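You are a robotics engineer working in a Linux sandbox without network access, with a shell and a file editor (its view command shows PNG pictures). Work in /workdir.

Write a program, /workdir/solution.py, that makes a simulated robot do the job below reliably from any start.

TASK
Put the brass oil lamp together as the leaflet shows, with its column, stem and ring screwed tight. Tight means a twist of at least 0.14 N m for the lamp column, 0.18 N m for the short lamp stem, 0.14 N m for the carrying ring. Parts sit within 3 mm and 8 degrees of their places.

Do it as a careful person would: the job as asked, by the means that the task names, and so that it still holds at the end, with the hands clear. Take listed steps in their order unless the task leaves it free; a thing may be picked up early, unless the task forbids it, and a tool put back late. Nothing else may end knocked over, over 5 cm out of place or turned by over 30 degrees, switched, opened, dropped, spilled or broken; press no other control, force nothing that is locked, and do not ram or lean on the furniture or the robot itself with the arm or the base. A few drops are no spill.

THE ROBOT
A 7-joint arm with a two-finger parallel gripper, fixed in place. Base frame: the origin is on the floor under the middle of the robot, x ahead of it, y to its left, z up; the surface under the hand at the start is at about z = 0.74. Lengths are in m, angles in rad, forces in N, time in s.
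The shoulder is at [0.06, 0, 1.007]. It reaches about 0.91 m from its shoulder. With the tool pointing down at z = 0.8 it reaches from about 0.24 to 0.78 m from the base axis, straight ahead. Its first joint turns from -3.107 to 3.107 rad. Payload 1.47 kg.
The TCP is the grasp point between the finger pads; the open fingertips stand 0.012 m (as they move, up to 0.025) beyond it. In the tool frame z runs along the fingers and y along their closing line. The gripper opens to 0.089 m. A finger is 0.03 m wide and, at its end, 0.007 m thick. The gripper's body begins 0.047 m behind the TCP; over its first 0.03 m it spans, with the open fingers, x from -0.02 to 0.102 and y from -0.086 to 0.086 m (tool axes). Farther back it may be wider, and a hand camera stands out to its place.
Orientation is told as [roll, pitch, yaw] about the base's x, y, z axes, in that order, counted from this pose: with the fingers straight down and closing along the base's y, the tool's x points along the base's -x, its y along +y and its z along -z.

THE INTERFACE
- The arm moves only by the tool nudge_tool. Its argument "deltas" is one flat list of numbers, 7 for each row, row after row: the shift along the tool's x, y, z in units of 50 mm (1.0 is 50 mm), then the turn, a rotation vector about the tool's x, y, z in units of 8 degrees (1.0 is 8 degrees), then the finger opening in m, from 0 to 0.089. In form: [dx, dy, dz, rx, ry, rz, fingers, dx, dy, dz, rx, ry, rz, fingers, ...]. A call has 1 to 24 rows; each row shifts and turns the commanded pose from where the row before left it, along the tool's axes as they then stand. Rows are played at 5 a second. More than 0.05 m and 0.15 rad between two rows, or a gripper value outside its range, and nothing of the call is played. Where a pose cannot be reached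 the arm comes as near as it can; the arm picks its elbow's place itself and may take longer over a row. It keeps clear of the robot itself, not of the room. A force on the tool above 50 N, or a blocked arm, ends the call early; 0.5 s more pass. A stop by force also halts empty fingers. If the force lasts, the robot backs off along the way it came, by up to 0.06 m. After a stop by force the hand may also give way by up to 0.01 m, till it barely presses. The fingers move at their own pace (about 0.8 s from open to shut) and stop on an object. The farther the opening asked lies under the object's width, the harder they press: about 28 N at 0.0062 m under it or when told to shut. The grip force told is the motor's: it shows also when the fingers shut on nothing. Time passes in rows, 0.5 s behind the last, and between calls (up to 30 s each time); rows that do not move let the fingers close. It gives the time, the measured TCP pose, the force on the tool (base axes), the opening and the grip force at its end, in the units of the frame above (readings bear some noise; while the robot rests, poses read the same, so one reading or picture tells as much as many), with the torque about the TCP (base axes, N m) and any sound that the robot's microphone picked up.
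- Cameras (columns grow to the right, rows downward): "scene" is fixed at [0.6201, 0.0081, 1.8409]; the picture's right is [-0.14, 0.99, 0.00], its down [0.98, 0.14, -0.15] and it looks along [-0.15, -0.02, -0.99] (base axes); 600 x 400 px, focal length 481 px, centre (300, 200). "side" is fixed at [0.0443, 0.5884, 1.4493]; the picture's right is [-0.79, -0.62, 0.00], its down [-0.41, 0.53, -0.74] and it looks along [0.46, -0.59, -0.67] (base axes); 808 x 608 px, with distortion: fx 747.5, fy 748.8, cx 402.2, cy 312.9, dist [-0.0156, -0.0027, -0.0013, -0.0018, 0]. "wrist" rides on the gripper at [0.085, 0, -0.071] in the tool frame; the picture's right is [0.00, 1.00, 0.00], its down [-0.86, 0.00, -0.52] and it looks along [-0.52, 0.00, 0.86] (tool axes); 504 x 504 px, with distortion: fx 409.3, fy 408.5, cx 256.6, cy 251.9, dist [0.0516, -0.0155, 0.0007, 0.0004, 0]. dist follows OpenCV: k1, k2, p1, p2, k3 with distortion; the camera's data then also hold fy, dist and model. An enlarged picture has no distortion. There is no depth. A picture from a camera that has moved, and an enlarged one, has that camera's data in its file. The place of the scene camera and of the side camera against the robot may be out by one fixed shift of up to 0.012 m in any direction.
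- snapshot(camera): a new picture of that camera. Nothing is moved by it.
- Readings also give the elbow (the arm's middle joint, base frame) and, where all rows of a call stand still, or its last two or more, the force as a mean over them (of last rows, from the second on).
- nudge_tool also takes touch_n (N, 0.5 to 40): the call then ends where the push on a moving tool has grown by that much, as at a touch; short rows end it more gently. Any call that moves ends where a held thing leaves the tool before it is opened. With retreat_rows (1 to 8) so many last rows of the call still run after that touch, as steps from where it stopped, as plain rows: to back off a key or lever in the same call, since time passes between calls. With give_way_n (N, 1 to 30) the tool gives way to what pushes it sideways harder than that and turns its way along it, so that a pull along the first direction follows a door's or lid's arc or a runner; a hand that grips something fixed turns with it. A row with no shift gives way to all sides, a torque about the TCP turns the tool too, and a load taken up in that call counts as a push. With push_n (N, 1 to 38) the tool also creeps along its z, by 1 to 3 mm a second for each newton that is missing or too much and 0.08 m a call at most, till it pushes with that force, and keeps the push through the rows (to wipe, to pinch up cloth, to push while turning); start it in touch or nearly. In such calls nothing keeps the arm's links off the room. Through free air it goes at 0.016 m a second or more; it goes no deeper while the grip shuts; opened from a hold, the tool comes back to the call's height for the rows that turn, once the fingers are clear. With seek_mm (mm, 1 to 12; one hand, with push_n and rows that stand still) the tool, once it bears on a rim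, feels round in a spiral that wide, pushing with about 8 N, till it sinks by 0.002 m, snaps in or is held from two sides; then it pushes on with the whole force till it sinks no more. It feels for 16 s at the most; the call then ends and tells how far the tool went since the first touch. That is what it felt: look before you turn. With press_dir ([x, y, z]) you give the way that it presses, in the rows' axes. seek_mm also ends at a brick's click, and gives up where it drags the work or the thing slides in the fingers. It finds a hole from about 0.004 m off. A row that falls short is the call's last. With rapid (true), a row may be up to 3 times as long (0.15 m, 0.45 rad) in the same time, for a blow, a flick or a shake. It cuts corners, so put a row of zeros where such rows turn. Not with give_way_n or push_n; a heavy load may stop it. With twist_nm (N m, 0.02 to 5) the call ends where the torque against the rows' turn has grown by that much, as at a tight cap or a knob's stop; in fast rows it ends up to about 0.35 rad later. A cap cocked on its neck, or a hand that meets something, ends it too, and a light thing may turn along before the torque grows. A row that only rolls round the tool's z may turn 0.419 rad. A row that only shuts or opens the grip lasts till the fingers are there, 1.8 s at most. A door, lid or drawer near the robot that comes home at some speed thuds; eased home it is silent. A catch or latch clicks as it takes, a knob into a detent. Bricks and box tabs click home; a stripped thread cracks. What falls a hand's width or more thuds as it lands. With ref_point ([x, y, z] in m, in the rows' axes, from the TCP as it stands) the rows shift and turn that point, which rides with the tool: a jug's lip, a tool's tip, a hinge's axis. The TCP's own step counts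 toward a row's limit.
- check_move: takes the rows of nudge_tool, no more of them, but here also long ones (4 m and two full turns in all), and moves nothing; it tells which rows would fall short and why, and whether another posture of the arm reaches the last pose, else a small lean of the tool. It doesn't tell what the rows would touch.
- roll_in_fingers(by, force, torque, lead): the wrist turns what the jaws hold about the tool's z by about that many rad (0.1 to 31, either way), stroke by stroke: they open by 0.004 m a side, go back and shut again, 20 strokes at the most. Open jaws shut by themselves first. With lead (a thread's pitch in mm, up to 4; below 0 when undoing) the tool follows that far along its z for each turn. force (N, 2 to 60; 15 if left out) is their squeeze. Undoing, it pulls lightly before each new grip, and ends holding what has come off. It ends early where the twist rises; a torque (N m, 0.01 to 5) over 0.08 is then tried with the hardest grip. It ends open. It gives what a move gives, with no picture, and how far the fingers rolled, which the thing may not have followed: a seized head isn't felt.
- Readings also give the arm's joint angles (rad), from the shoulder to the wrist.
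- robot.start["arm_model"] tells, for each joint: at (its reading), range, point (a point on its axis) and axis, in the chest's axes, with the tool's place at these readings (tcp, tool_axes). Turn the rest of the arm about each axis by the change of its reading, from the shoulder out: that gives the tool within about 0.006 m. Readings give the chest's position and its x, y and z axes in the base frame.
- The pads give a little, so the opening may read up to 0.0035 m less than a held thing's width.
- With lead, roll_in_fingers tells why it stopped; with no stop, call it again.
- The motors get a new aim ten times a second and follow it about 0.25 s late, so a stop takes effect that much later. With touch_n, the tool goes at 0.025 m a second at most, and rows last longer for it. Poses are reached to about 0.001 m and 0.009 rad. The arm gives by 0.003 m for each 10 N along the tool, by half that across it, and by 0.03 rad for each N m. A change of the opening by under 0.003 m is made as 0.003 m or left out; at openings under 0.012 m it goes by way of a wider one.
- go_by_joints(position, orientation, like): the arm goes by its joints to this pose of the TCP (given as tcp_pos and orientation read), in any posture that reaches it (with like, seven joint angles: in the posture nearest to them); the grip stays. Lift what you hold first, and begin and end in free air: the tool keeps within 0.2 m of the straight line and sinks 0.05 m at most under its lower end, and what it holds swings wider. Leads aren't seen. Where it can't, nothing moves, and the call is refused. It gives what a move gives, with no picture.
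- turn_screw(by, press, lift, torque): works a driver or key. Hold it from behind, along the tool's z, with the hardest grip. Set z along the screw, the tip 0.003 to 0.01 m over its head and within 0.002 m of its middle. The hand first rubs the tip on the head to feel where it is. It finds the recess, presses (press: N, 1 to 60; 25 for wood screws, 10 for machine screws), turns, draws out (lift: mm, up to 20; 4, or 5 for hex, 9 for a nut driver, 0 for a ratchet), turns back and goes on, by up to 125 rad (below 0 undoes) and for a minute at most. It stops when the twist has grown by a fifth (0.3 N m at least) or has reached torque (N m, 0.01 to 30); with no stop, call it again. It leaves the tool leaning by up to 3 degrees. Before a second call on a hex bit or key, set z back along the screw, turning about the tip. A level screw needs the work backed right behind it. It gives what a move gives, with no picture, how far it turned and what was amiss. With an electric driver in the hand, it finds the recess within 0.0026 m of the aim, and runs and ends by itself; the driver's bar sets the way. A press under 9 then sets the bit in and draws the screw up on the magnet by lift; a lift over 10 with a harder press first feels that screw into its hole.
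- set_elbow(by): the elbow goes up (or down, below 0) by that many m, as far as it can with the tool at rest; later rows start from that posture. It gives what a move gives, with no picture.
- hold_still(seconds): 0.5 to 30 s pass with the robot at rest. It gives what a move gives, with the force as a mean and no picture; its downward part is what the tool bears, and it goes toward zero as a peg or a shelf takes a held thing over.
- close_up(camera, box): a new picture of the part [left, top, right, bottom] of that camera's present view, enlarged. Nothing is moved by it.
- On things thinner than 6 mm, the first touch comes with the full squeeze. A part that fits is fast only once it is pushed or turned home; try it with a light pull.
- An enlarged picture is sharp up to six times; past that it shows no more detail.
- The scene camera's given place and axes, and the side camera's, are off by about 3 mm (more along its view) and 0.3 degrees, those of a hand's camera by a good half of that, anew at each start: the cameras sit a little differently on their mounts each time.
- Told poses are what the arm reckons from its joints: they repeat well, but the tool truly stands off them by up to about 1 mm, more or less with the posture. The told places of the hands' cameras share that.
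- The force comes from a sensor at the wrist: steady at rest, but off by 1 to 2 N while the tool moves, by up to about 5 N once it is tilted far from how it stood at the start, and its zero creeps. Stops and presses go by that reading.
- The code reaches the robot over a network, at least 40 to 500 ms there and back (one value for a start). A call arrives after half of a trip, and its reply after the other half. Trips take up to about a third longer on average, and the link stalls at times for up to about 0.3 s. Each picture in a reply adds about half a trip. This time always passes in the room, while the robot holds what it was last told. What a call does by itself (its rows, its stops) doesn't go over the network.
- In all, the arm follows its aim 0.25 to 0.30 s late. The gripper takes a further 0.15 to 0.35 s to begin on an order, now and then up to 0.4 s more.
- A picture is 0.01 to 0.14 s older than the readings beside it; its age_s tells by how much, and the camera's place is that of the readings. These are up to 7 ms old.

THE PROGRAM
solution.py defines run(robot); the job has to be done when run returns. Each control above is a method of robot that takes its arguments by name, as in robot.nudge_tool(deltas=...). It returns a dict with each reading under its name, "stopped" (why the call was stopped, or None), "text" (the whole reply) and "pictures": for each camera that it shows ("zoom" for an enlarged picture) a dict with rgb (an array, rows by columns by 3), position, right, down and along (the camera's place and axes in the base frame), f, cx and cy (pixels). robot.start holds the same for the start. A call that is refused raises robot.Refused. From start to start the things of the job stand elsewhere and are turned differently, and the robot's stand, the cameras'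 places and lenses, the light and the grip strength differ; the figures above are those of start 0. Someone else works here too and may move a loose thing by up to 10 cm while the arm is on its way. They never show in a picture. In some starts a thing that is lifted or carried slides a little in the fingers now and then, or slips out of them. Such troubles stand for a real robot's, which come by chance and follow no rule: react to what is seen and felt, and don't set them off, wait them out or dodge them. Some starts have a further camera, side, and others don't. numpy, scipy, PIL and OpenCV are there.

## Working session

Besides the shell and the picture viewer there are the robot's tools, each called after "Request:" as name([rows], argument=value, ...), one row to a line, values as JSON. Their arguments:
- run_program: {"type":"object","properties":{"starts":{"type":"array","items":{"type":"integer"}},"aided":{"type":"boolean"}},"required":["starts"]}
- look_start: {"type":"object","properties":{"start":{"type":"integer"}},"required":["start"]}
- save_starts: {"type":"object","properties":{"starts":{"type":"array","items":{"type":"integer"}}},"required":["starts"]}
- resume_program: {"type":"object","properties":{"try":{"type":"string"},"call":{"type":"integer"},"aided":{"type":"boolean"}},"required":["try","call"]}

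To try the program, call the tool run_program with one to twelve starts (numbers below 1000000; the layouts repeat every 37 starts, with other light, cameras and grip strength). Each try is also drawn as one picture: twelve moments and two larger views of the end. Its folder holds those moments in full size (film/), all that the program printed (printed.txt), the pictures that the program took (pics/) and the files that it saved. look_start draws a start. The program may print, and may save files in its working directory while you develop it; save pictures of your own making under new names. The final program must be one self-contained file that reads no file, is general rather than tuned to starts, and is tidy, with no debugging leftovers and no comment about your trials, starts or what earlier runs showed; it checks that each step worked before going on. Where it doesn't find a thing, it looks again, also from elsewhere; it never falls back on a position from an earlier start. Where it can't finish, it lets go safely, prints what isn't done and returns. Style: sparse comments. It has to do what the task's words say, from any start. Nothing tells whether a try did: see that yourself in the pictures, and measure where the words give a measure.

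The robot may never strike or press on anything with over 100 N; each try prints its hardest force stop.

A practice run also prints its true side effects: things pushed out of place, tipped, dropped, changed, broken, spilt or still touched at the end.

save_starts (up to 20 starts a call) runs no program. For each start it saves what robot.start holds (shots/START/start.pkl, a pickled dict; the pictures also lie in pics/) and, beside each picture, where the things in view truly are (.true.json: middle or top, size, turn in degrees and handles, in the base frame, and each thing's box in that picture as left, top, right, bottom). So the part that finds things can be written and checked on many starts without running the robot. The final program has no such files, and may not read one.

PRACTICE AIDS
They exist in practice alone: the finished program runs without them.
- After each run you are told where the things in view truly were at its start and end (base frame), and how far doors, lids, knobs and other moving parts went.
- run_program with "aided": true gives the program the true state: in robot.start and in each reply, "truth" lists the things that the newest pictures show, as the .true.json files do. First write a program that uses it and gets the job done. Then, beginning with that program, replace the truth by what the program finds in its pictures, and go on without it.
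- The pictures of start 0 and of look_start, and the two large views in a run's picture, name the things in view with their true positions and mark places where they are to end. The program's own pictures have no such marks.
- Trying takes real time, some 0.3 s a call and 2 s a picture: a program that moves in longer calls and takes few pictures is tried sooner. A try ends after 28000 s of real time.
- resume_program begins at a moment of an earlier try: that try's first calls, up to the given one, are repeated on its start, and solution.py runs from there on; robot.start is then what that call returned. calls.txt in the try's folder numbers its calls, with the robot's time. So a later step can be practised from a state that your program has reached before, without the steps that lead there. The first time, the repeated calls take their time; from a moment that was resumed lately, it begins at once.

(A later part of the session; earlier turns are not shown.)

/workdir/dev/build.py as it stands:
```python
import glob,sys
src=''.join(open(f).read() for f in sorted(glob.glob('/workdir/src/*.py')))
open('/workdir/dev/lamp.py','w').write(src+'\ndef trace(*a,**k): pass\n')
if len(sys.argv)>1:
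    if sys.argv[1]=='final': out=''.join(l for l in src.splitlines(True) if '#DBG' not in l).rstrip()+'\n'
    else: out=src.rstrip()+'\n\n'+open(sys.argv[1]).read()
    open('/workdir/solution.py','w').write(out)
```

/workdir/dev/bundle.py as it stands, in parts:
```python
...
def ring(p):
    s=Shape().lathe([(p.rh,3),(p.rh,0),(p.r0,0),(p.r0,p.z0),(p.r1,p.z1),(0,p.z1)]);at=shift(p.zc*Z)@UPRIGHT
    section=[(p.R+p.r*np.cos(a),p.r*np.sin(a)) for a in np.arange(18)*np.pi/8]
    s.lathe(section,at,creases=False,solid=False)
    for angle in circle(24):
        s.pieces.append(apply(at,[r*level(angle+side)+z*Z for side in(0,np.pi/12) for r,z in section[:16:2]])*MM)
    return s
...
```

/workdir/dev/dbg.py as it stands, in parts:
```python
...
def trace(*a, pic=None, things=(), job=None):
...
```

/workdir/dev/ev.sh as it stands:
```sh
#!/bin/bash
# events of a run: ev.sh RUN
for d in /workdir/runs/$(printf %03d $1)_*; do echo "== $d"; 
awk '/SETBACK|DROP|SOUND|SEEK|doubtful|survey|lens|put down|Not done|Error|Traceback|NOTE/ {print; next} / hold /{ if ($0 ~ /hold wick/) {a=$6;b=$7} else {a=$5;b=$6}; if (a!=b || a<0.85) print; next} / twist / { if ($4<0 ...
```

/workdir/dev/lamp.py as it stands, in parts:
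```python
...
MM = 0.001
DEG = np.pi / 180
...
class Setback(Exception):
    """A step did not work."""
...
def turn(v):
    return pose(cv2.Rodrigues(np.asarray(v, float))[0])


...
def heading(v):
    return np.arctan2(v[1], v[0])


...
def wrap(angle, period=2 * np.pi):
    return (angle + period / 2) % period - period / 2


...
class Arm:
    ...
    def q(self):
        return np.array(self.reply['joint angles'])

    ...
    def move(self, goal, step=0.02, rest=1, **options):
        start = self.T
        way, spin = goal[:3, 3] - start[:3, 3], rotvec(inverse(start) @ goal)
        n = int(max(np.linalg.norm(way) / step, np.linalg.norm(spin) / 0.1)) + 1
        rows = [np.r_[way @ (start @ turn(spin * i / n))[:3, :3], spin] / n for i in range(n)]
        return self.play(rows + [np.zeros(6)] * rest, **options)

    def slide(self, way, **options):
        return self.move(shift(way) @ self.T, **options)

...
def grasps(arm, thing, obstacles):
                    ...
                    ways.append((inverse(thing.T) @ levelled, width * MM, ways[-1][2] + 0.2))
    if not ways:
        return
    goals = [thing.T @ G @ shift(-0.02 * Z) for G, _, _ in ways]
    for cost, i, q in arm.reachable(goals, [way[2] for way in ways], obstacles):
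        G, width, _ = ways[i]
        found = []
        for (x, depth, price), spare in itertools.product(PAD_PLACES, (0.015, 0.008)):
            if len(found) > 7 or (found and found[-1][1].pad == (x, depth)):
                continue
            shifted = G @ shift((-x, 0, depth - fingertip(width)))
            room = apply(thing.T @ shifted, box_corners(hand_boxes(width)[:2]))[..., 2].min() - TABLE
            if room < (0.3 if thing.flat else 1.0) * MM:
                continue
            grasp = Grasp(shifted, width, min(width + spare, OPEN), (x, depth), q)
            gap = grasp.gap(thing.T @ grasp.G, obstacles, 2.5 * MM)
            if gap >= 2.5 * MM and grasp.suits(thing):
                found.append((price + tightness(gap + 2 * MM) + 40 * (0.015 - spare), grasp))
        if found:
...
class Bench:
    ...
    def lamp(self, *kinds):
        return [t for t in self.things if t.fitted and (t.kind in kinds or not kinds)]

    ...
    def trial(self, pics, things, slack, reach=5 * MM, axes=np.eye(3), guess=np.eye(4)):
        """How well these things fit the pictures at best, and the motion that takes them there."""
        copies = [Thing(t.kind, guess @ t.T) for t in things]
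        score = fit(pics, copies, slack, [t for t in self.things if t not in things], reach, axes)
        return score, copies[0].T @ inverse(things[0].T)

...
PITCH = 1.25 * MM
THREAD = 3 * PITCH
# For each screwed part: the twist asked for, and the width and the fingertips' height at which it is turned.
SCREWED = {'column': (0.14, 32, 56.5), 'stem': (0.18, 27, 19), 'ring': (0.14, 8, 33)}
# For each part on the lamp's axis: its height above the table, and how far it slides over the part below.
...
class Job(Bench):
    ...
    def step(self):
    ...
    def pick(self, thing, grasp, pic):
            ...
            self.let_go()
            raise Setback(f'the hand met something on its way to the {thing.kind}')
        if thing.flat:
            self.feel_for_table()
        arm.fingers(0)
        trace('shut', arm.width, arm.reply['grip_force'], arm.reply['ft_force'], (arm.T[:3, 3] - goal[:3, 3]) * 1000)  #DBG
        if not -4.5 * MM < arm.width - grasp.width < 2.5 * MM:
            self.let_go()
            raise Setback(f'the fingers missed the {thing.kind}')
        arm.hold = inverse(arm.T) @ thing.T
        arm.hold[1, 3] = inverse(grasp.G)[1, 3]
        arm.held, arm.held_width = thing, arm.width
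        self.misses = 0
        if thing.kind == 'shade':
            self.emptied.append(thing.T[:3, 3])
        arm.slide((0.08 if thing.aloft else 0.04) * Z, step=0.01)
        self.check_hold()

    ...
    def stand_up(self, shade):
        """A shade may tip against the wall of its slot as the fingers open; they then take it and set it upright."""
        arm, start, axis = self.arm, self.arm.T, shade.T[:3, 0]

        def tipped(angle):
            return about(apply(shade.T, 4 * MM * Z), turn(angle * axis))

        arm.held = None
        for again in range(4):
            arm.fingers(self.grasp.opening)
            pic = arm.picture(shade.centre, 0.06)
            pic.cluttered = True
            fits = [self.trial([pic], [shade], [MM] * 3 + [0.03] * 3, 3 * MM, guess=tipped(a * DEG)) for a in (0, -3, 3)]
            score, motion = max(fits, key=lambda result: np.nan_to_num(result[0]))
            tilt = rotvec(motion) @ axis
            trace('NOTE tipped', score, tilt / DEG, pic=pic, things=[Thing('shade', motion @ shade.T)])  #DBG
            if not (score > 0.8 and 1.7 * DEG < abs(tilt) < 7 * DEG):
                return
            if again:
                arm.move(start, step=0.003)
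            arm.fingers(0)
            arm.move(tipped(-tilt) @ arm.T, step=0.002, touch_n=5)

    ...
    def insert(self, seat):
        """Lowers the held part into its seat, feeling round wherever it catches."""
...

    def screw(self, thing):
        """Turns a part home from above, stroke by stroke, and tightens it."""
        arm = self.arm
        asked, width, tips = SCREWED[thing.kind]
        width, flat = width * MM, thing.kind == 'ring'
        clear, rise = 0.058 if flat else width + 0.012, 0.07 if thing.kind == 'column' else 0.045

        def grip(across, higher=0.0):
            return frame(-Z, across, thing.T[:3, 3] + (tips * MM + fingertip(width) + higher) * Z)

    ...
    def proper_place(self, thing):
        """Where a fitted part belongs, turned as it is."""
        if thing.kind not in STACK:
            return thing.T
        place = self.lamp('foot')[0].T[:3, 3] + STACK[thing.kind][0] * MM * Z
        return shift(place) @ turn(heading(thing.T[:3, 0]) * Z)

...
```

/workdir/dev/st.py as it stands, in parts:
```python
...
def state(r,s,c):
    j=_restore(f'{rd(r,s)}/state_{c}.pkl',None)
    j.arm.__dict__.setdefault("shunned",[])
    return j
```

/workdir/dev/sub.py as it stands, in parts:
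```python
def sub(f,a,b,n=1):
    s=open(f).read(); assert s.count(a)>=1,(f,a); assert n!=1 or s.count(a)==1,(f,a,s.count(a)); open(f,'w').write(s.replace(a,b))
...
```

View /workdir/view/b.png

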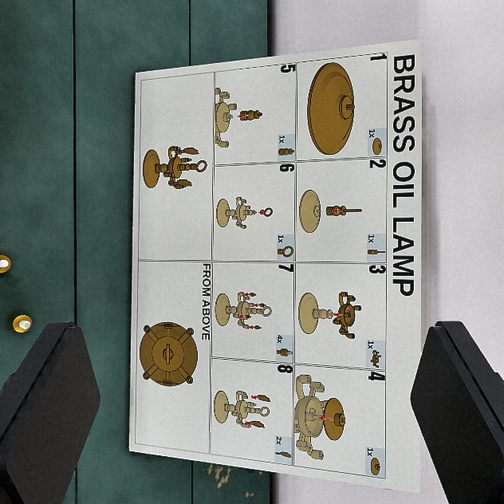

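View /workdir/view/a.png

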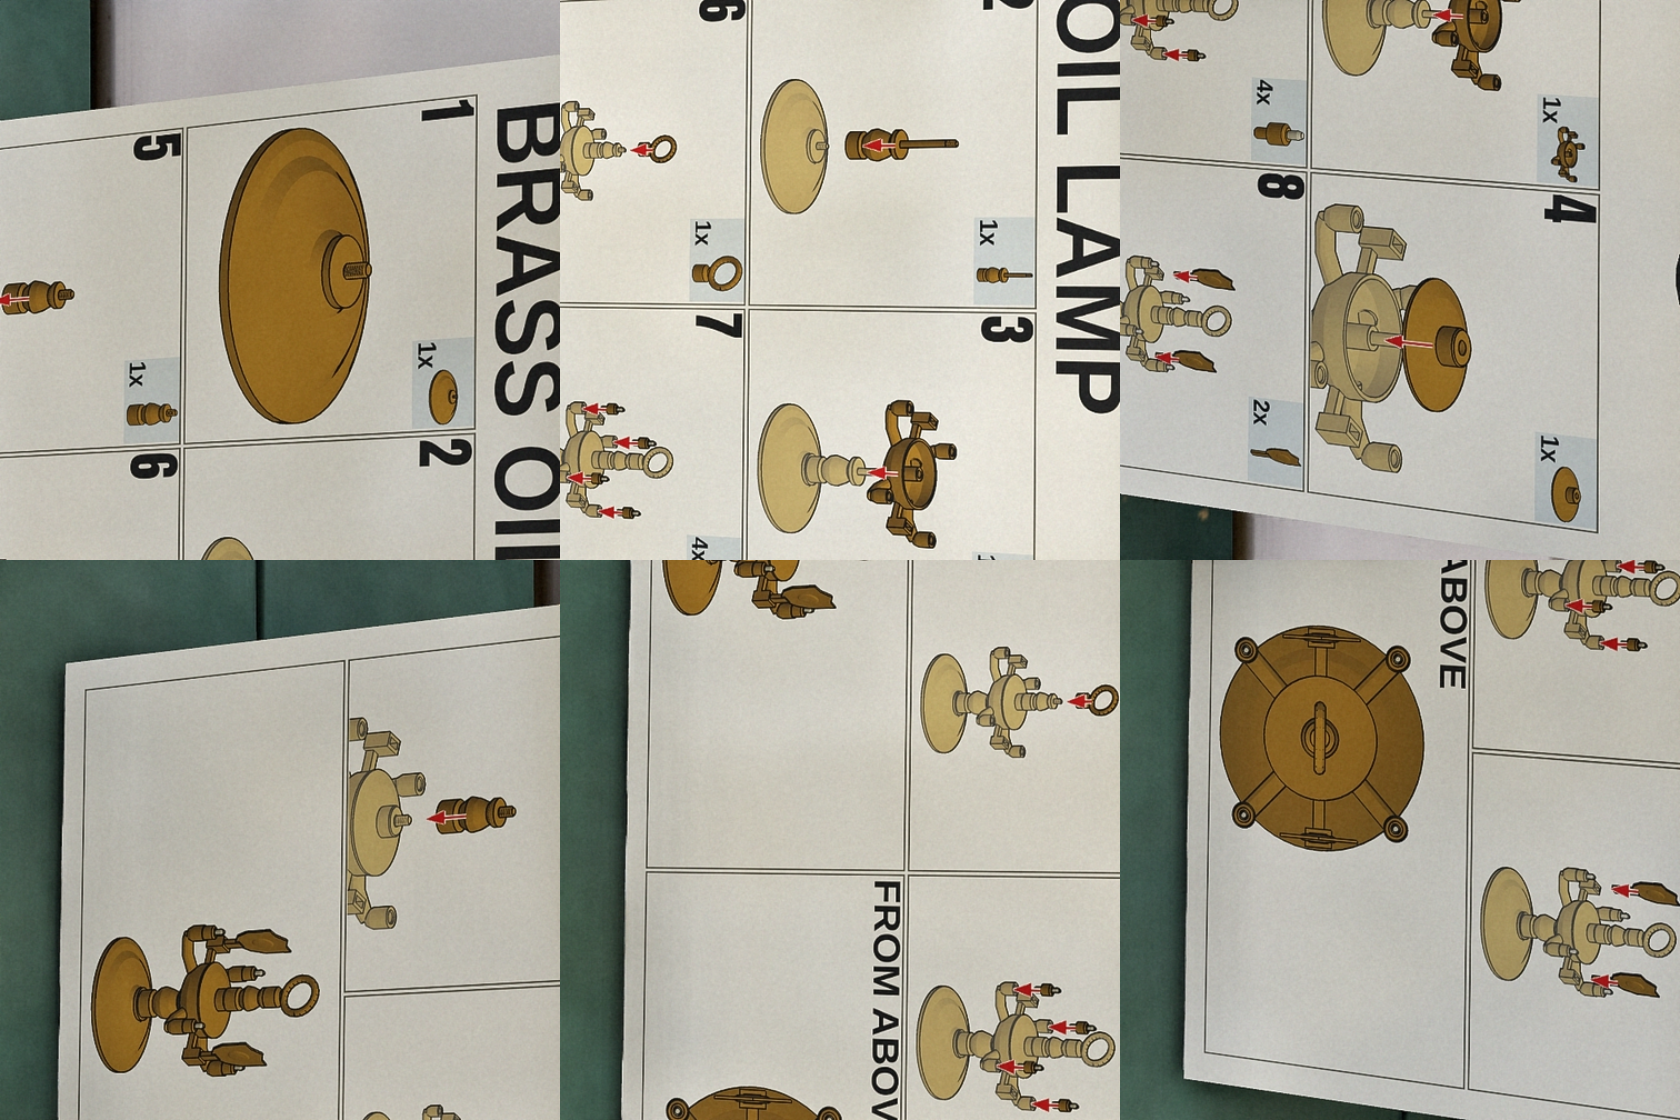

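```bash
cd /workdir && ls runs/048_start15 runs/048_start15/film; cat runs/048_start15/printed.txt | head; for d in runs/045_* runs/048_*; do echo $d; grep -a "ring turned\|font turned" $d/trace.txt | cut -c1-80 | tr '\n' ';' | cut -c1-600; echo; done
```

```text
runs/048_start15:
calls.txt
dbg
film
film.png
pics
printed.txt
solution.py
state_0.pkl
state_116.pkl
state_119.pkl
state_130.pkl
state_144.pkl
state_147.pkl
state_158.pkl
state_173.pkl
state_176.pkl
state_187.pkl
state_202.pkl
state_242.pkl
state_245.pkl
state_256.pkl
state_271.pkl
state_317.pkl
state_321.pkl
state_332.pkl
state_345.pkl
state_348.pkl
state_35.pkl
state_359.pkl
state_373.pkl
state_377.pkl
state_38.pkl
state_388.pkl
state_401.pkl
state_404.pkl
state_416.pkl
state_429.pkl
state_433.pkl
state_446.pkl
state_463.pkl
state_466.pkl
state_478.pkl
state_49.pkl
state_497.pkl
state_500.pkl
state_56.pkl
state_69.pkl
state_83.pkl
trace.txt

runs/048_start15/film:
00_0s.png
01_46s.png
02_71s.png
03_109s.png
04_157s.png
05_204s.png
06_293s.png
07_367s.png
08_505s.png
09_696s.png
10_773s.png
11_884s.png
runs/045_start0
 192.8 c124 font turned 0.8622 0.05541 0 ; 232.7 c159 font turned 0.8614 -0.01147 0 ; 338.6 c228 font turned 0.8426 -10.73 -10 ; 463.4 c305 font turned 0.8736 3.951 0 ; 463.4 c305 ring turned 0.8908 0.6591 0 ; 493.6 c331 font turned 0.8512 0.09164 0 ; 493.6 c331 ring turned 0.9794 -0.2581 0 ; 538.1 c363 font turned 0.8348 -0.4326 0 ; 538.1 c363 ring turned 0.8775 0.3759 0 ; 573.8 c393 font turned 0.8648 -0.0552 0 ; 573.8 c393 ring turned 0.9634 -0.4014 0 ; 638.1 c445 font turned 0.8203 -0.02249 0 ; 638.1 c445 ring turned 0.9706 0.4424 0 ; 674.5 c476 font turned 0.8237 0.1268 0 ; 674.5 c476 rin

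runs/045_start12
 207.9 c128 font turned 0.8061 -0.0119 0 ; 278.8 c179 font turned 0.7416 0.1747 90 ; 392.9 c249 font turned 0.8443 -11.56 -10 ; 519.3 c322 font turned 0.8569 -0.0707 0 ; 519.3 c322 ring turned 0.8632 0.3363 0 ; 561.1 c354 font turned 0.7874 -0.04924 0 ; 561.1 c354 ring turned 0.8611 0.4392 0 ; 601.0 c386 font turned 0.7976 0.04475 0 ; 601.0 c386 ring turned 0.55 0 90 ; 638.6 c415 font turned 0.8554 0.00308 0 ; 638.6 c415 ring turned 0.55 0 90 ; 676.8 c445 font turned 0.7749 0.1048 0 ; 676.8 c445 ring turned 0.92 -0.9776 0 ; 715.1 c474 font turned 0.849 -0.02078 0 ; 715.1 c474 ring turned 0.867

runs/045_start13
 258.8 c152 font turned 0.8086 -1.836 0 ; 299.6 c181 font turned 0.7949 0.05145 0 ; 447.8 c268 font turned 0.8078 -12.63 -10 ; 566.0 c343 font turned 0.8364 -0.1296 0 ; 566.0 c343 ring turned 0.9242 -0.1378 0 ; 599.0 c370 font turned 0.8568 -0.02667 0 ; 599.0 c370 ring turned 0.9676 0.3249 0 ; 631.8 c397 font turned 0.8424 0.04561 0 ; 631.8 c397 ring turned 0.9545 -3.399 0 ; 669.5 c427 font turned 0.8882 0.04152 0 ; 669.5 c427 ring turned 0.7753 3.219 0 ; 708.0 c459 font turned 0.8239 -0.08709 0 ; 708.0 c459 ring turned 0.938 -1.267 0 ; 747.3 c490 font turned 0.8416 -0.01187 0 ; 747.3 c490 rin

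runs/045_start14
 209.4 c125 font turned 0.8072 0.0389 0 ; 250.3 c152 font turned 0.8101 -0.07305 0 ; 375.7 c214 font turned 0.9125 -9.218 -10 ; 513.6 c294 font turned 0.8403 -0.3034 0 ; 513.6 c294 ring turned 0.8647 0.8569 0 ; 557.9 c322 font turned 0.8977 -0.08921 0 ; 557.9 c322 ring turned 0.9618 -0.7315 0 ; 596.0 c349 font turned 0.8717 0.0401 0 ; 596.0 c349 ring turned 0.8997 0.5411 0 ; 632.5 c378 font turned 0.8603 -0.0532 0 ; 632.5 c378 ring turned 0.9388 -1.079 0 ; 676.2 c407 font turned 0.8907 -0.04085 0 ; 676.2 c407 ring turned 0.9574 1.266 0 ; 717.8 c436 font turned 0.8811 0.1289 0 ; 717.8 c436 ring

runs/045_start4
 308.9 c173 font turned 0.8653 -0.03406 0 ; 353.6 c201 font turned 0.8437 0.005238 0 ; 480.0 c268 font turned 0.8006 -13.16 -10 ; 668.3 c374 font turned 0.8877 3.656 0 ; 668.3 c374 ring turned 0.973 1.068 0 ; 710.7 c403 font turned 0.8684 -0.02255 0 ; 710.7 c403 ring turned 0.55 0 90 ; 751.5 c432 font turned 0.7769 0.006213 0 ; 751.5 c432 ring turned 0.9957 -0.1559 0 ; 791.2 c462 font turned 0.8814 -0.00426 0 ; 791.2 c462 ring turned 0.9687 -0.4648 0 ; 829.2 c489 font turned 0.8135 0.1752 0 ; 829.2 c489 ring turned 0.9699 0.4374 0 ; 876.4 c519 font turned 0.7999 -0.1177 0 ; 876.4 c519 ring tur

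runs/045_start9
 205.9 c129 font turned 0.8811 0.2653 0 ; 240.0 c156 font turned 0.8616 -0.002045 0 ; 351.0 c223 font turned 0.8421 -12.11 -10 ; 475.7 c299 font turned 0.8604 -0.003155 0 ; 475.7 c299 ring turned 0.9412 1.332 0 ; 509.7 c326 font turned 0.8382 -0.08487 0 ; 509.7 c326 ring turned 1 -1.38 0 ; 549.3 c359 font turned 0.8893 -0.03307 0 ; 549.3 c359 ring turned 0.9594 0.9706 0 ; 588.9 c389 font turned 0.9144 0.03623 0 ; 588.9 c389 ring turned 0.9294 0.4949 0 ; 662.1 c442 font turned 0.9064 -0.07253 0 ; 662.1 c442 ring turned 0.9026 -0.5527 0 ; 697.9 c471 font turned 0.8414 0.0846 0 ; 697.9 c471 ring 

runs/048_start15
 271.3 c147 font turned 0.8713 0.1854 0 ; 322.9 c176 font turned 0.858 -0.1189 0 ; 452.8 c245 font turned 0.8146 -9.524 0 ; 599.5 c321 font turned 0.8673 -0.1269 0 ; 599.5 c321 ring turned 0.9393 1.581 0 ; 639.1 c348 font turned 0.8726 0.2785 0 ; 639.1 c348 ring turned 0.9524 -0.1314 0 ; 682.7 c377 font turned 0.8818 -0.2873 0 ; 682.7 c377 ring turned 0.9148 0.1625 0 ; 723.2 c404 font turned 0.8666 0.1778 0 ; 723.2 c404 ring turned 0.9727 0.06163 0 ; 766.6 c433 font turned 0.8402 -0.1584 0 ; 766.6 c433 ring turned 0.9389 -0.4758 0 ; 817.8 c466 font turned 0.8883 0.008371 0 ; 817.8 c466 ring tu

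runs/048_start16
 206.2 c134 font turned 0.8452 -0.03734 0 ; 243.6 c164 font turned 0.7748 0.04417 0 ; 353.0 c234 font turned 0.8259 -10.22 -10 ; 527.1 c345 font turned 0.8522 -0.1388 0 ; 527.1 c345 ring turned 0.8923 0.104 0 ; 567.1 c375 font turned 0.7144 0.418 90 ; 567.1 c375 ring turned 0.8697 -0.827 0 ; 603.7 c405 font turned 0.8321 -0.547 0 ; 603.7 c405 ring turned 0.8554 -1.458 0 ; 642.9 c437 font turned 0.8549 0.173 0 ; 642.9 c437 ring turned 0.9063 3.855 0 ; 682.0 c467 font turned 0.7798 -0.1079 0 ; 682.0 c467 ring turned 0.8712 -0.7941 0 ; 717.4 c498 font turned 0.7832 -0.07329 0 ; 717.4 c498 ring tu

runs/048_start17
 225.6 c127 font turned 0.8189 -1.736 0 ; 272.1 c155 font turned 0.8211 5.393 0 ; 385.8 c222 font turned 0.8586 -4.528 0 ; 523.0 c302 font turned 0.8811 0.9211 0 ; 523.0 c302 ring turned 0.8638 0.7698 0 ; 561.8 c331 font turned 0.8423 0.03842 0 ; 561.8 c331 ring turned 0.9133 0.08001 0 ; 603.0 c362 font turned 0.8986 -0.06353 0 ; 603.0 c362 ring turned 0.9065 0.2937 0 ; 634.9 c389 font turned 0.8487 0.2585 0 ; 634.9 c389 ring turned 0.55 0 90 ; 667.4 c416 font turned 0.8094 -0.3162 0 ; 667.4 c416 ring turned 0.9326 -1.067 0 ; 710.5 c448 font turned 0.814 0.1208 0 ; 710.5 c448 ring turned 0.922

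runs/048_start19
 214.5 c125 font turned 0.8563 -0.0001214 0 ; 253.4 c152 font turned 0.8264 -0.06692 0 ; 384.4 c214 font turned 0.7975 -10.16 0 ; 527.5 c288 font turned 0.8533 -0.1826 0 ; 527.5 c288 ring turned 0.8422 0.2565 0 ; 565.0 c314 font turned 0.7878 0.1875 0 ; 565.0 c314 ring turned 0.9186 -0.2257 0 ; 603.9 c343 font turned 0.8807 -0.1719 0 ; 603.9 c343 ring turned 0.8328 0.4703 0 ; 640.6 c371 font turned 0.8685 0.1519 0 ; 640.6 c371 ring turned 0.7657 -0.4682 0 ; 681.0 c401 font turned 0.8143 0.08585 0 ; 681.0 c401 ring turned 0.8982 -0.4079 0 ; 738.7 c442 font turned 0.8525 -0.2552 0 ; 738.7 c442 r

runs/048_start2
 251.7 c153 font turned 0.8928 -0.2912 0 ; 314.2 c193 font turned 0.7884 -0.05877 0 ; 433.6 c261 font turned 0.8683 -11.6 -10 ; 583.9 c339 font turned 0.8802 -0.1528 0 ; 583.9 c339 ring turned 0.9337 2.143 0 ; 620.6 c367 font turned 0.8249 0.004178 0 ; 620.6 c367 ring turned 0.9865 -0.6958 0 ; 657.6 c396 font turned 0.883 0.08253 0 ; 657.6 c396 ring turned 0.9565 0.07213 0 ; 689.3 c422 font turned 0.8588 0.1535 0 ; 689.3 c422 ring turned 0.9146 1.331 0 ; 726.9 c452 font turned 0.8862 -0.2204 0 ; 726.9 c452 ring turned 0.8877 -0.7121 0 ; 770.5 c485 font turned 0.8879 0.07719 0 ; 770.5 c485 ring

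runs/048_start7
 258.4 c128 font turned 0.8106 -0.6098 0 ; 303.3 c158 font turned 0.8135 -0.02234 0 ; 446.8 c230 font turned 0.8448 -5.95 0 ; 619.3 c330 font turned 0.9157 -0.07249 0 ; 619.3 c330 ring turned 0.9271 0.6052 0 ; 659.9 c360 font turned 0.8372 0.158 0 ; 659.9 c360 ring turned 0.9608 -0.1116 0 ; 699.9 c390 font turned 0.8851 -0.2053 0 ; 699.9 c390 ring turned 0.9527 0.07175 0 ; 735.5 c416 font turned 0.8752 0.241 0 ; 735.5 c416 ring turned 0.8251 -0.4779 0 ; 817.9 c469 font turned 0.8665 -0.1595 0 ; 817.9 c469 ring turned 0.8986 0.8652 0 ; 863.6 c502 font turned 0.8504 0.07773 0 ; 863.6 c502 ring t
```

View /workdir/runs/048_start15/film.png

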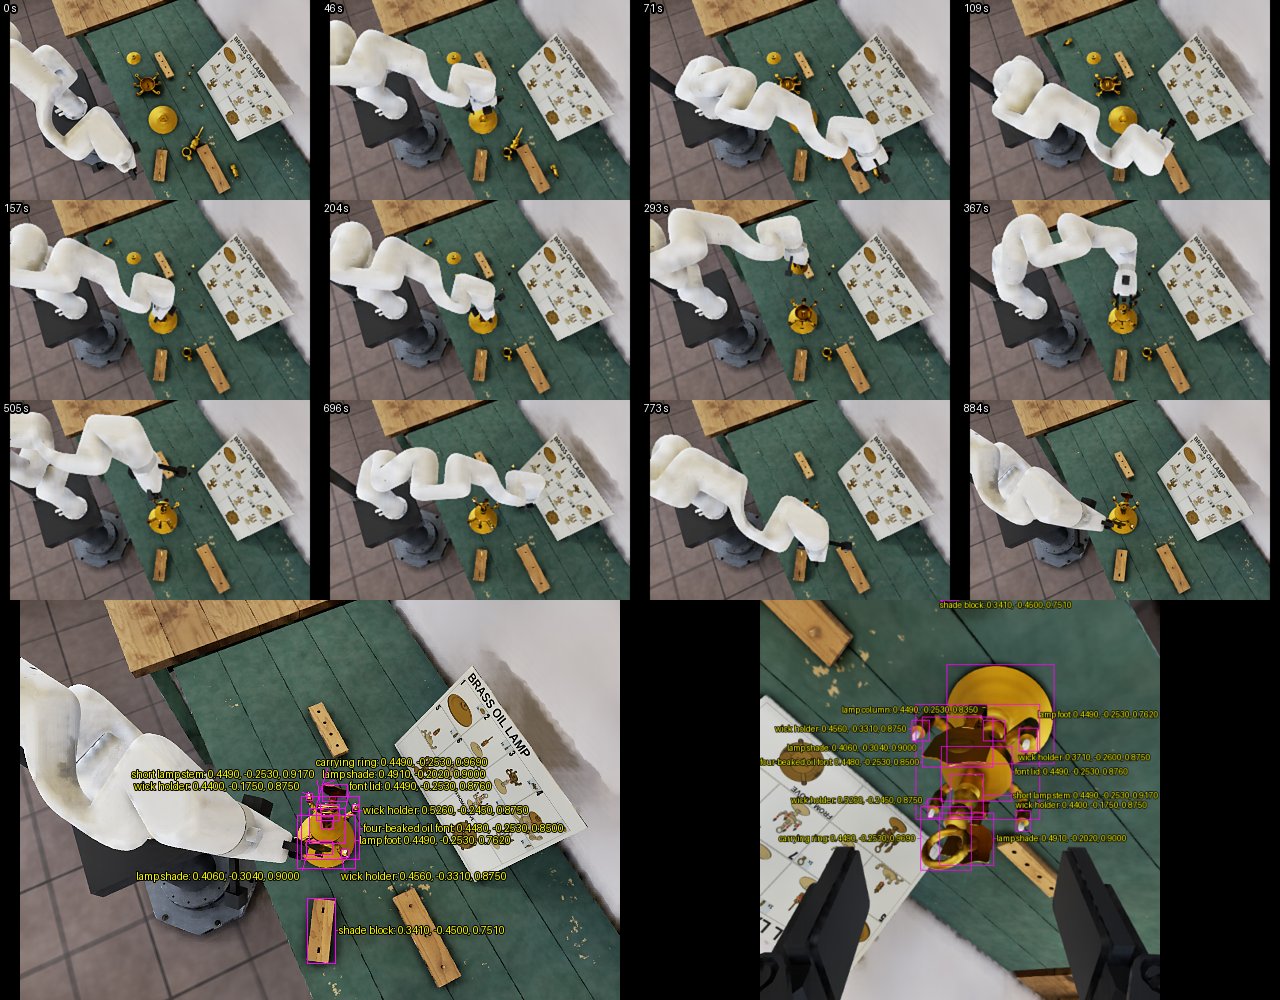

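```bash
cd /workdir && cat dev/st.py; cat dev/dbg.py; cat > dev/tmp/yaw.py <<'EOF'
import glob,re,sys,os
sys.path.insert(0,'/workdir/dev')
from st import *
import numpy as np
for d in sorted(glob.glob('/workdir/runs/04[58]_*')):
    run,start=re.findall(r'(\d+)_start(\d+)',d)[0]
    calls=max(int(re.findall(r'state_(\d+)',f)[0]) for f in glob.glob(d+'/state_*.pkl'))
    j=state(int(run),int(start),calls)
    y={t.kind:np.degrees(np.arctan2(t.T[1,0],t.T[0,0])) for t in j.things if t.fitted}
    tot={};cur=0
    for l in open(d+'/trace.txt',errors='ignore'):
        w=l.split()
        if len(w)>4 and w[2]=='twist': cur+=float(w[4])
        if 'NOTE tight' in l and 'True' in l: tot[w[4]]=round(np.degrees(cur)); cur=0
    print(d[-12:], 'ring-font', round((y['ring']-y['font']+90)%180-90), tot)
EOF
python3 dev/build.py dev/dbg.py; python3 dev/tmp/yaw.py
```

```text
"""load a saved job state offline"""
import sys,glob,pickle
sys.path.insert(0,'/workdir/dev')
src=open('/workdir/dev/lamp.py').read()
exec(src)
import types
dbg=open('/workdir/dev/dbg.py').read()
_J={}
exec(dbg[dbg.index('def _restore'):dbg.index('_run = run')])
np.set_printoptions(precision=3, suppress=True, linewidth=200)
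def rd(r,s): return sorted(glob.glob(f'/workdir/runs/{int(r):03d}_start{s}')+glob.glob(f'/workdir/runs/{int(r):03d}_start{s}_*'))[0]
def state(r,s,c):
    j=_restore(f'{rd(r,s)}/state_{c}.pkl',None)
    j.arm.__dict__.setdefault("shunned",[])
    return j
import os, pickle, time
np.set_printoptions(precision=3, suppress=True, linewidth=200)
_J = {'n': 0, 'job': None}
def _fmt(x):
    if isinstance(x, (float, np.floating)): return '%.4g' % x
    if isinstance(x, (list, tuple)) and x and all(isinstance(v, (float, np.floating)) for v in x): return str(np.array(x))
    return str(x)
def trace(*a, pic=None, things=(), job=None):
    if job is not None:
        _J['job'] = job; return
    j = _J['job']
    if j is None: return
    tag = ''
    if pic is not None:
        _J['n'] += 1; tag = '#%d' % _J['n']
        os.makedirs('dbg', exist_ok=True)
        im = (255 * (pic.rgb[:, :, ::-1] / 255.) ** 0.8).astype(np.uint8)
        im[pic.seen == 0] = im[pic.seen == 0] // 2 + np.array([50, 0, 0], np.uint8)
        for t in things:
            c = edge_clues(pic, t, list(things) + [o for o in j.things if o.kind != t.kind or np.linalg.norm(o.centre - t.centre) > 0.02], 1.5 * MM)
            if c:
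                for u, r in zip(pic.project(c[0]), c[2]):
                    cv2.circle(im, (int(u[0] * 8), int(u[1] * 8)), 6, (255, 0, 255) if r else (255, 255, 0), -1, cv2.LINE_AA, 3)
        cv2.imwrite('dbg/%03d_%s.jpg' % (_J['n'], '_'.join(str(x).replace(' ', '') for x in a[:2] if isinstance(x, str))), im)
        if pic.tool is not None:
            pickle.dump(dict(jpg=cv2.imencode('.png', pic.rgb)[1], C=pic.C, f=pic.f, middle=pic.middle, seen=np.packbits(pic.seen), tool=pic.tool,
                             shown=[(t.kind, t.T) for t in things], all=[(t.kind, t.T, t.fitted) for t in j.things]), open('dbg/%03d.pkl' % _J['n'], 'wb'))
    print('%6.1f c%d' % (j.arm.reply['time_s'], _J.get('calls', 0)), ' '.join(_fmt(x) for x in a), tag, file=open('trace.txt', 'a'), flush=True)
    if a and a[0] == 'SETBACK': print('%.0f' % j.arm.reply['time_s'], a[1], end='; ')
class _Counted:
    def __init__(s, r): s.__dict__['r'] = r
    def __getattr__(s, n):
        v = getattr(s.r, n)
        if n in ('start', 'Refused'): return v
        def call(**k):
            out = v(**k); _J['calls'] = _J.get('calls', 0) + 1; return out
        return call
_step = Job.step
def _saving(self):
    a = self.arm
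    robot, a.robot = a.robot, None
    cams, a.cameras = a.cameras, {k: dict(v, rgb=np.zeros(v['rgb'].shape[:2] + (0,), np.uint8)) for k, v in a.cameras.items()}
    shapes = [t.shape for t in self.things]
    for t in self.things: t.shape = None
    enc = lambda o: None if o is None else dict(o.__dict__)
    pickle.dump(dict(things=[enc(t) for t in self.things], arm={k: v for k, v in a.__dict__.items() if k not in ('things', 'chain', 'held')}, chain=enc(a.chain),
                     held=self.things.index(a.held) if a.held else None, grasp=self.grasp and {k: v for k, v in self.grasp.__dict__.items() if k != 'seat'},
                     vetted=[i for i, t in enumerate(self.things) if t in self.vetted], rest={k: v for k, v in self.__dict__.items() if k not in ('things', 'arm', 'grasp', 'vetted')}, calls=_J.get('calls', 0), n=_J['n']), open('state_%d.pkl' % _J.get('calls', 0), 'wb'))
    for t, s in zip(self.things, shapes): t.shape = s
    a.robot, a.cameras = robot, cams
    trace('--')
    return _step(self)
Job.step = _saving
def _restore(path, robot):
    S = pickle.load(open(path, 'rb'))
    def make(c, d):
        o = c.__new__(c); o.__dict__.update(d); return o
    job = make(Job, S['rest']); job.things = [make(Thing, dict(d, shape=SHAPES[d['kind']])) for d in S['things']]
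    job.vetted = [job.things[i] for i in S.get('vetted', [])]
    job.grasp = S['grasp'] and make(Grasp, S['grasp'])
    job.arm = make(Arm, dict(S['arm'], things=job.things, chain=make(Chain, S['chain']), robot=robot, held=None if S['held'] is None else job.things[S['held']]))
    _J['calls'], _J['n'] = S['calls'], S['n']
    return job
_run = run
def run(robot):
    robot = _Counted(robot)
    if robot.start['time_s'] < 0.5: return _run(robot)
    job = _restore(open('/workdir/dev/resume.txt').read().strip(), robot)
    trace(job=job)
    job.__dict__.setdefault('inspected', False); job.arm.__dict__.setdefault('shunned', [])
    if os.path.exists('/workdir/dev/hook.py'): exec(open("/workdir/dev/hook.py").read(), globals(), dict(job=job))
    _t0 = job.arm.reply['time_s']
    print(job.work())
s/045_start0 ring-font -74 {'column': 1069, 'stem': 1102, 'ring': 1071}
/045_start12 ring-font -44 {'column': 1069, 'stem': 1113, 'ring': 1075}
/045_start13 ring-font -17 {'column': 1075, 'stem': 1103, 'ring': 1081}
/045_start14 ring-font 53 {'column': 1081, 'stem': 1095, 'ring': 1082}
s/045_start4 ring-font 64 {'column': 1070, 'stem': 1103, 'ring': 1072}
s/045_start9 ring-font -10 {'column': 1072, 'stem': 1106, 'ring': 1074}
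/048_start15 ring-font -73 {'column': 1070, 'stem': 1109, 'ring': 1074}
/048_start16 ring-font -78 {'column': 1070, 'stem': 1106, 'ring': 1080}
/048_start17 ring-font 80 {'column': 1067, 'stem': 1100, 'ring': 1076}
/048_start19 ring-font -71 {'column': 1072, 'stem': 1089, 'ring': 1072}
s/048_start2 ring-font 88 {'column': 1080, 'stem': 1099, 'ring': 1080}
s/048_start7 ring-font -68 {'column': 1062, 'stem': 1109, 'ring': 1080}
```

```bash
cd /workdir && grep -a " pick " runs/04[3-8]_*/trace.txt runs/04[3-4]_*/printed.txt 2>/dev/null | grep -a "0.0125\|0.014 \+0.001\|0.012 \+0.00[23]" | cut -c1-200; echo; grep -a -c "NOTE drag" runs/04[3-8]_*/trace.txt runs/04[0-4]_*/printed.txt; grep -a "NOTE vet" runs/04[3-8]_*/trace.txt | cut -c1-150; cat dev/sub.py; awk 'length>120 && !/#DBG/ {print FILENAME": "FNR": "length}' src/*.py
```

```text
runs/043_start10/trace.txt: 795.8 c570 pick shade 0.9447 [ 0.029 -0.143 -0.   ] lean 21.55 [0.014 0.001] 0.0543 [-0.471  0.73  -0.016  1.414 -0.038  1.372 -0.115] #99
runs/045_start4/trace.txt: 128.6 c77 pick ring 0.9169 [-0.164 -0.017 -0.125] lean 33.19 [-0.014  0.001] 0.066 [ 0.379  1.075 -0.113  1.079 -0.154  0.438  0.421] #9
runs/045_start4/trace.txt: 489.0 c274 pick ring 0.8316 [-0.016 -0.068  0.083] lean 45.86 [-0.014  0.001] 0.0475 [ 0.     1.171  0.375  0.986  0.541  0.571 -1.513] #40
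runs/043_start10/printed.txt: 795.8 c570 pick shade 0.9447 [ 0.029 -0.143 -0.   ] lean 21.55 [0.014 0.001] 0.0543 [-0.471  0.73  -0.016  1.414 -0.038  1.372 -0.115] #99

runs/043_start10/trace.txt:0
runs/043_start11/trace.txt:0
runs/043_start6/trace.txt:1
runs/043_start8/trace.txt:0
runs/044_start6/trace.txt:0
runs/045_start0/trace.txt:0
runs/045_start12/trace.txt:0
runs/045_start13/trace.txt:0
runs/045_start14/trace.txt:0
runs/045_start4/trace.txt:0
runs/045_start9/trace.txt:0
runs/046_start0/trace.txt:0
runs/047_start0/trace.txt:0
runs/048_start15/trace.txt:0
runs/048_start16/trace.txt:0
runs/048_start17/trace.txt:0
runs/048_start19/trace.txt:0
runs/048_start2/trace.txt:0
runs/048_start7/trace.txt:0
runs/040_start7/printed.txt:0
runs/041_start7/printed.txt:0
runs/042_start7/printed.txt:0
runs/043_start10/printed.txt:0
runs/043_start11/printed.txt:0
runs/043_start6/printed.txt:1
runs/043_start8/printed.txt:0
runs/044_start6/printed.txt:0
runs/043_start10/trace.txt:  50.5 c37 NOTE vet ring [ 0.56  -0.265  0.756] 3.411 3.411 
runs/043_start11/trace.txt:  54.2 c37 NOTE vet ring [ 0.584 -0.412  0.76 ] 8.119 8.119 
runs/045_start12/trace.txt:  56.1 c37 NOTE vet ring [ 0.541 -0.519  0.749] 4.523 4.523 
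runs/045_start4/trace.txt: 122.7 c74 NOTE vet ring [0.858 0.234 0.749] 12.05 11.02 
runs/048_start15/trace.txt:  65.5 c38 NOTE vet ring [ 0.481 -0.46   0.749] 4.365 4.365 
runs/048_start15/trace.txt:  71.1 c41 NOTE vet stem [ 0.643 -0.627  0.754] inf 5.717 
runs/048_start16/trace.txt:  50.7 c37 NOTE vet ring [ 0.542 -0.552  0.748] 10.86 10.86 
runs/048_start17/trace.txt:  53.7 c37 NOTE vet stem [ 0.569 -0.436  0.754] 3.675 8.667 
def sub(f,a,b,n=1):
    s=open(f).read(); assert s.count(a)>=1,(f,a); assert n!=1 or s.count(a)==1,(f,a,s.count(a)); open(f,'w').write(s.replace(a,b))
A,B,C,D,P,F=['/workdir/src/%s.py'%x for x in ('a_geom','b_vision','c_find','d_arm','e_plan','f_job')]
src/f_job.py: 614: 121
```

```bash
cd /workdir && dev/ev.sh 45 | grep -v "twist\|NOTE table\|NOTE posture\|lens" | sed -n '/start4/,/start9/p' | cut -c1-170; cd dev && python3 - <<'EOF'
from sub import *
sub(P,"""            if len(found) > 7 or (found and found[-1][1].pad == (x, depth)):
                continue
""","""            if len(found) > 7 or (found and found[-1][1].pad == (x, depth)) or (depth < 2 * MM and not thing.flat):
                continue
""")
sub(F,"""            fits = [self.trial([pic], [shade], [MM] * 3 + [0.03] * 3, 3 * MM, guess=tipped(a * DEG)) for a in (0, -3, 3)]
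""","""            fits = [self.trial([pic], [shade], [MM] * 3 + [0.03] * 3, 3 * MM, guess=tipped(angle))
                    for angle in (0, -3 * DEG, 3 * DEG)]
""")
sub(F,"""    def screw(self, thing):
""","""    def line_up(self, ring):
        \"\"\"Turns the gripped ring above its thread, so that it will end in line with the shades.\"\"\"
        arm = self.arm
        off = heading(ring.T[:3, 0]) - heading(self.lamp('font')[0].T[:3, 0]) - RING_TURN
        angle = wrap(arm.q[6] + off, np.pi) - arm.q[6]
        arm.slide(2 * MM * Z)
        arm.move(arm.T @ turn(angle * Z))
        arm.slide(-2 * MM * Z)
        ring.T = ring.T @ turn(-angle * Z)

    def screw(self, thing):
""")
sub(F,"""                    raise Setback(f'the fingers missed the {thing.kind}')
                if snug:
""","""                    raise Setback(f'the fingers missed the {thing.kind}')
                if flat and thing.T[2, 3] > self.proper_place(thing)[2, 3] + THREAD - 0.1 * MM:
                    self.line_up(thing)
                if snug:
""")
sub(F,"""THREAD = 3 * PITCH
""","""THREAD = 3 * PITCH
RING_TURN = 1076 * DEG
""")
EOF
cd /workdir; grep -a -n "sink\|twist\|tight\|--" runs/048_start15/trace.txt | sed -n '/c2[5-9][0-9]/p' | cut -c1-170 | head -30
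```

```text
== /workdir/runs/045_start4
 14.9 c17 survey; missing [] #1
 54.8 c35 SETBACK the foot was not seen from all round 
 58.3 c38 doubtful [('foot', 0.05, array([0.613, 0.255, 0.764])), ('foot', 0.87, array([0.711, 0.281, 0.763]))] #3
 108.5 c64 put down foot [0.528 0.208 0.762] 
 122.7 c74 NOTE vet ring [0.858 0.234 0.749] 12.05 11.02 
 140.8 c83 SETBACK the fingers missed the ring 
 143.4 c85 doubtful [('ring', 0.3, array([0.857, 0.234, 0.748])), ('ring', 0.84, array([0.858, 0.255, 0.749]))] #10
 252.9 c139 NOTE tight column True 0.189 0.19 2 
 347.3 c195 SEEK 20.08 0.08348 [-0.667 0.584 0.083] stopped in row 2: it sank and bears again, or is held from two sides; the commanded pose is now the measured one 
 470.9 c261 NOTE tight stem True 0.253 0.28 8 
 501.2 c280 SETBACK the fingers missed the ring 
 503.5 c282 doubtful [('ring', 0.37, array([0.858, 0.254, 0.749])), ('ring', 0.92, array([0.87 , 0.247, 0.749]))] #41
 527.2 c295 put down ring [0.37 0.425 0.748] 
 660.6 c368 NOTE tight ring True 0.199 0.21 2 
 929.8 c553 NOTE inspect [] 
== /workdir/runs/045_start9
127: 473.0 c256 -- 
132: 490.0 c267 sink True 7.797 [ 0.2  0.6 -0.8] [ 0.04  0.   -0.04] 
135: 499.6 c271 -- 
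136: 515.5 c279 twist 2.851 2.853 [-0.07 -0.05  0.02] [-2.6  0.3 -0.4] [ 448.4 -252.8  996.9] 0.0074 2.801 
137: 527.6 c284 twist 3.137 3.142 [-0.06 -0.01  0.01] [-0.7 -2.3 -0.8] [ 448.8 -252.7  996. ] 0.0074 2.805 
138: 539.7 c289 twist 3.142 3.148 [-0.04  0.    0.01] [-0.8 -3.  -0.8] [ 448.6 -252.4  995.8] 0.0074 2.803 
139: 550.8 c294 twist 3.147 3.145 [-0.02 -0.01  0.  ] [-0.6  0.2 -0.7] [ 448.5 -252.6  994.8] 0.0074 2.796 
140: 562.1 c299 twist 3.137 3.144 [-0.03  0.01  0.01] [-0.1 -1.1 -0.7] [ 448.8 -252.7  994.4] 0.0074 2.803 
```

```bash
cd /workdir && python3 dev/build.py dev/dbg.py && echo /workdir/runs/048_start15/state_271.pkl > dev/resume.txt && cat dev/hook.py; sed -n '270,273p' runs/048_start15/calls.txt
```

```text
270 497.4 s nudge_tool
271 499.6 s nudge_tool
272 501.3 s nudge_tool
273 502.7 s go_by_joints
```

Request:
resume_program(try="048_start15", call=271)

```text
start 15: the program ran to its end; ended at 994 s after 297 calls; force stops 0; side effects: none; picture: runs/050_start15/film.png
truly, at the start (base frame, m): lamp foot middle [0.449, -0.253, 0.762], turned 17.0 degrees; four-beaked oil font middle [0.455, -0.049, 0.758], turned -21.0 degrees; wick holder middle [0.622, -0.15, 0.758], turned 92.0 degrees; wick holder middle [0.729, -0.053, 0.758], turned -102.0 degrees; wick holder middle [0.691, -0.086, 0.758], turned -33.0 degrees; wick holder middle [0.66, -0.279, 0.758], turned 94.0 degrees; font lid middle [0.454, 0.149, 0.75], turned -62.0 degrees; lamp shade middle [0.365, -0.412, 0.793], turned -122.0 degrees; lamp shade middle [0.317, -0.488, 0.793], turned -122.0 degrees; lamp column middle [0.562, -0.411, 0.756], turned 124.0 degrees; short lamp stem middle [0.642, -0.626, 0.754], turned -4.0 degrees; carrying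 ring middle [0.481, -0.459, 0.748], turned 176.0 degrees; shade block middle [0.341, -0.45, 0.751], turned -122.0 degrees; peg board middle [0.559, -0.567, 0.751], turned -90.0 degrees
truly, at the end (base frame, m): lamp foot middle [0.449, -0.253, 0.762], turned 17.0 degrees; four-beaked oil font middle [0.448, -0.253, 0.85], turned -129.0 degrees; wick holder middle [0.457, -0.33, 0.875], turned 63.0 degrees; wick holder middle [0.371, -0.261, 0.875], turned 168.0 degrees; wick holder middle [0.44, -0.175, 0.875], turned -43.0 degrees; wick holder middle [0.525, -0.244, 0.875], turned 24.0 degrees; font lid middle [0.449, -0.253, 0.876], turned -132.0 degrees; lamp shade middle [0.49, -0.201, 0.9], turned -38.0 degrees; lamp shade middle [0.407, -0.304, 0.9], turned 141.0 degrees; lamp column middle [0.449, -0.253, 0.835], turned -156.0 degrees; short lamp stem middle [0.449, -0.253, 0.917], turned 25.0 degrees; carrying ring middle [0.449, -0.253, 0.969], turned -154.0 degrees; shade block middle [0.341, -0.45, 0.751], turned -122.0 degrees
None
```

```bash
cd /workdir; cut -c1-170 runs/050_start15/trace.txt | head -30; grep -a "ring turned\|font turned" runs/050_start15/trace.txt | cut -c1-70
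```

```text
 499.6 c271 -- 
 523.2 c282 twist 4.181 4.181 [-0.05  0.02  0.01] [-1.9 -1.6  1.3] [ 448.6 -252.7  997.1] 0.0074 2.798 
 535.4 c287 twist 3.147 3.152 [-0.06 -0.05  0.01] [-1.7 -2.  -0.6] [ 448.5 -252.7  994.9] 0.0074 2.805 
 547.2 c292 twist 3.137 3.132 [-0.05 -0.03 -0.03] [-0.7 -1.  -0.7] [ 448.5 -252.7  995.7] 0.0074 2.793 
 558.9 c297 twist 3.139 3.138 [-0.04 -0.02  0.  ] [-3.4 -0.8  0.1] [ 448.4 -252.6  994.6] 0.0074 2.794 
 570.2 c302 twist 3.146 3.152 [-0.02 -0.02  0.  ] [ 2.1 -2.6 -0.7] [ 449.  -252.9  993.3] 0.0074 2.806 
 580.7 c307 stopped: stopped in row 8: the torque grew by the amount asked; the commanded pose is now the measu [-0.5 -1.3 -0.7] [ 0.05 -0.01 -0.12] 
 580.7 c307 twist 3.137 2.229 [ 0.05 -0.01 -0.12] [-0.5 -1.3 -0.7] [ 448.3 -253.   993.8] 0.0074 1.894 
 592.3 c313 twist 0.04 0.033 [0.   0.06 0.08] [-1.   0.5  3. ] [ 448.7 -253.1  994.1] 0.0074 -1.211 
 593.8 c314 twist 0.04 0.045 [0.   0.05 0.11] [-1.1  0.5  2.9] [ 448.7 -253.1  994.1] 0.0074 -1.168 
 595.3 c315 twist 0.04 0.037 [0.02 0.04 0.13] [-1.2  0.3  3. ] [ 448.7 -253.1  994.1] 0.0074 -1.131 
 596.9 c316 twist 0.04 0.04 [-0.01  0.03  0.15] [-1.2  0.3  2.9] [ 448.7 -253.1  994.1] 0.0074 -1.091 
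 598.4 c317 twist 0.04 0.039 [-0.01  0.03  0.16] [-1.2  0.3  2.9] [ 448.7 -253.1  994.1] 0.0074 -1.052 
 599.9 c318 twist 0.04 0.036 [0.03 0.05 0.17] [-1.   0.   2.8] [ 448.7 -253.1  994.1] 0.0074 -1.014 
 599.9 c318 NOTE tight ring True 0.169 0.17 6 
 604.9 c321 -- 
 606.5 c324 track 0.8799 [ 0.089 -0.399 -0.   ] 
 606.5 c324 font turned 0.8781 0.7086 0 
 606.5 c324 ring turned 0.8803 0.2509 0 
 606.5 c324 sits ring 0.9015 [-0.242  0.332 -0.49 ] [-0.106  0.01  -0.156] #41
 606.5 c324 -- 
 610.7 c327 locate wick holder 0.9467 [ 0.622 -0.15   0.759] 0.02411 #42
 610.7 c327 plan wick holder 1.311 13 
 616.2 c330 pick wick holder 0.8726 [-0.259  0.046  0.329] lean 0.149 [0.    0.008] 0.015 [-0.265  0.527  0.007  1.737 -0.009  0.878 -1.56 ] #43
 622.8 c333 shut 0.0144 19.8 [ 0.2 -0.2 -0.6] [-0.048  0.108  0.541] 
 625.0 c335 hold wick holder 0.9652 0.9652 [-0.215 -0.108  0.689] [-0.127 -0.391 -0.002] 0.0144 #44
 625.0 c335 -- 
 631.8 c340 hold wick holder 0.9343 0.9343 [-0.145 -0.026  0.152] [-0.088  0.081 -0.003] 0.0144 #45
 634.8 c343 hold wick holder 0.9266 0.9266 [-0.198  0.014  0.254] [-0.017  0.134 -0.002] 0.0144 #46
 634.8 c343 target 0.9177 [-0.506  0.357 -0.577] [ 0.018 -0.381  0.009] [-0.672  0.209 -0.03   1.92   0.023  1.021 -1.522] #47
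 606.5 c324 font turned 0.8781 0.7086 0 
 606.5 c324 ring turned 0.8803 0.2509 0 
 651.7 c353 font turned 0.8845 -0.07399 0 
 651.7 c353 ring turned 0.9424 -0.1062 0 
 725.6 c401 font turned 0.8058 0.2219 0 
 725.6 c401 ring turned 0.9832 -3.966 0 
 804.5 c449 font turned 0.8848 0.1373 0 
 804.5 c449 ring turned 0.55 0 90 
 884.7 c499 font turned 0.8368 -0.2928 0 
 884.7 c499 ring turned 0.9591 3.996 0 
 934.8 c532 font turned 0.887 0.1269 0 
 934.8 c532 ring turned 0.9589 -0.1208 0 
 980.3 c562 font turned 0.8784 0.0001982 0 
 980.3 c562 ring turned 0.7971 -0.2205 0 
 986.5 c565 font turned 0.901 -0.083 0 
 986.5 c565 ring turned 0.9111 -0.4269 0 
 992.9 c568 font turned 0.8948 0.1002 0 
 992.9 c568 ring turned 0.8093 0.6566 0 
```

```bash
cd /workdir/dev && python3 - <<'EOF'
from sub import *
sub(F,"""        arm.slide(-2 * MM * Z)
        ring.T =""","""        arm.slide(-2.6 * MM * Z)
        ring.T =""")
EOF
cd /workdir && cat > dev/hook.py <<'EOF'
job.work = (lambda job: lambda: [job.step() for _ in range(2)])(job)
EOF
python3 dev/build.py dev/dbg.py; for d in runs/048_*; do echo $d $(grep -a -B12 "NOTE tight ring" $d/trace.txt >/dev/null; awk '/ -- /{last=$2} /NOTE tight ring/{print last}' $d/trace.txt); done
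```

```text
runs/048_start15 c271
runs/048_start16 c290
runs/048_start17 c248
runs/048_start19 c239
runs/048_start2 c290
runs/048_start7 c283
```

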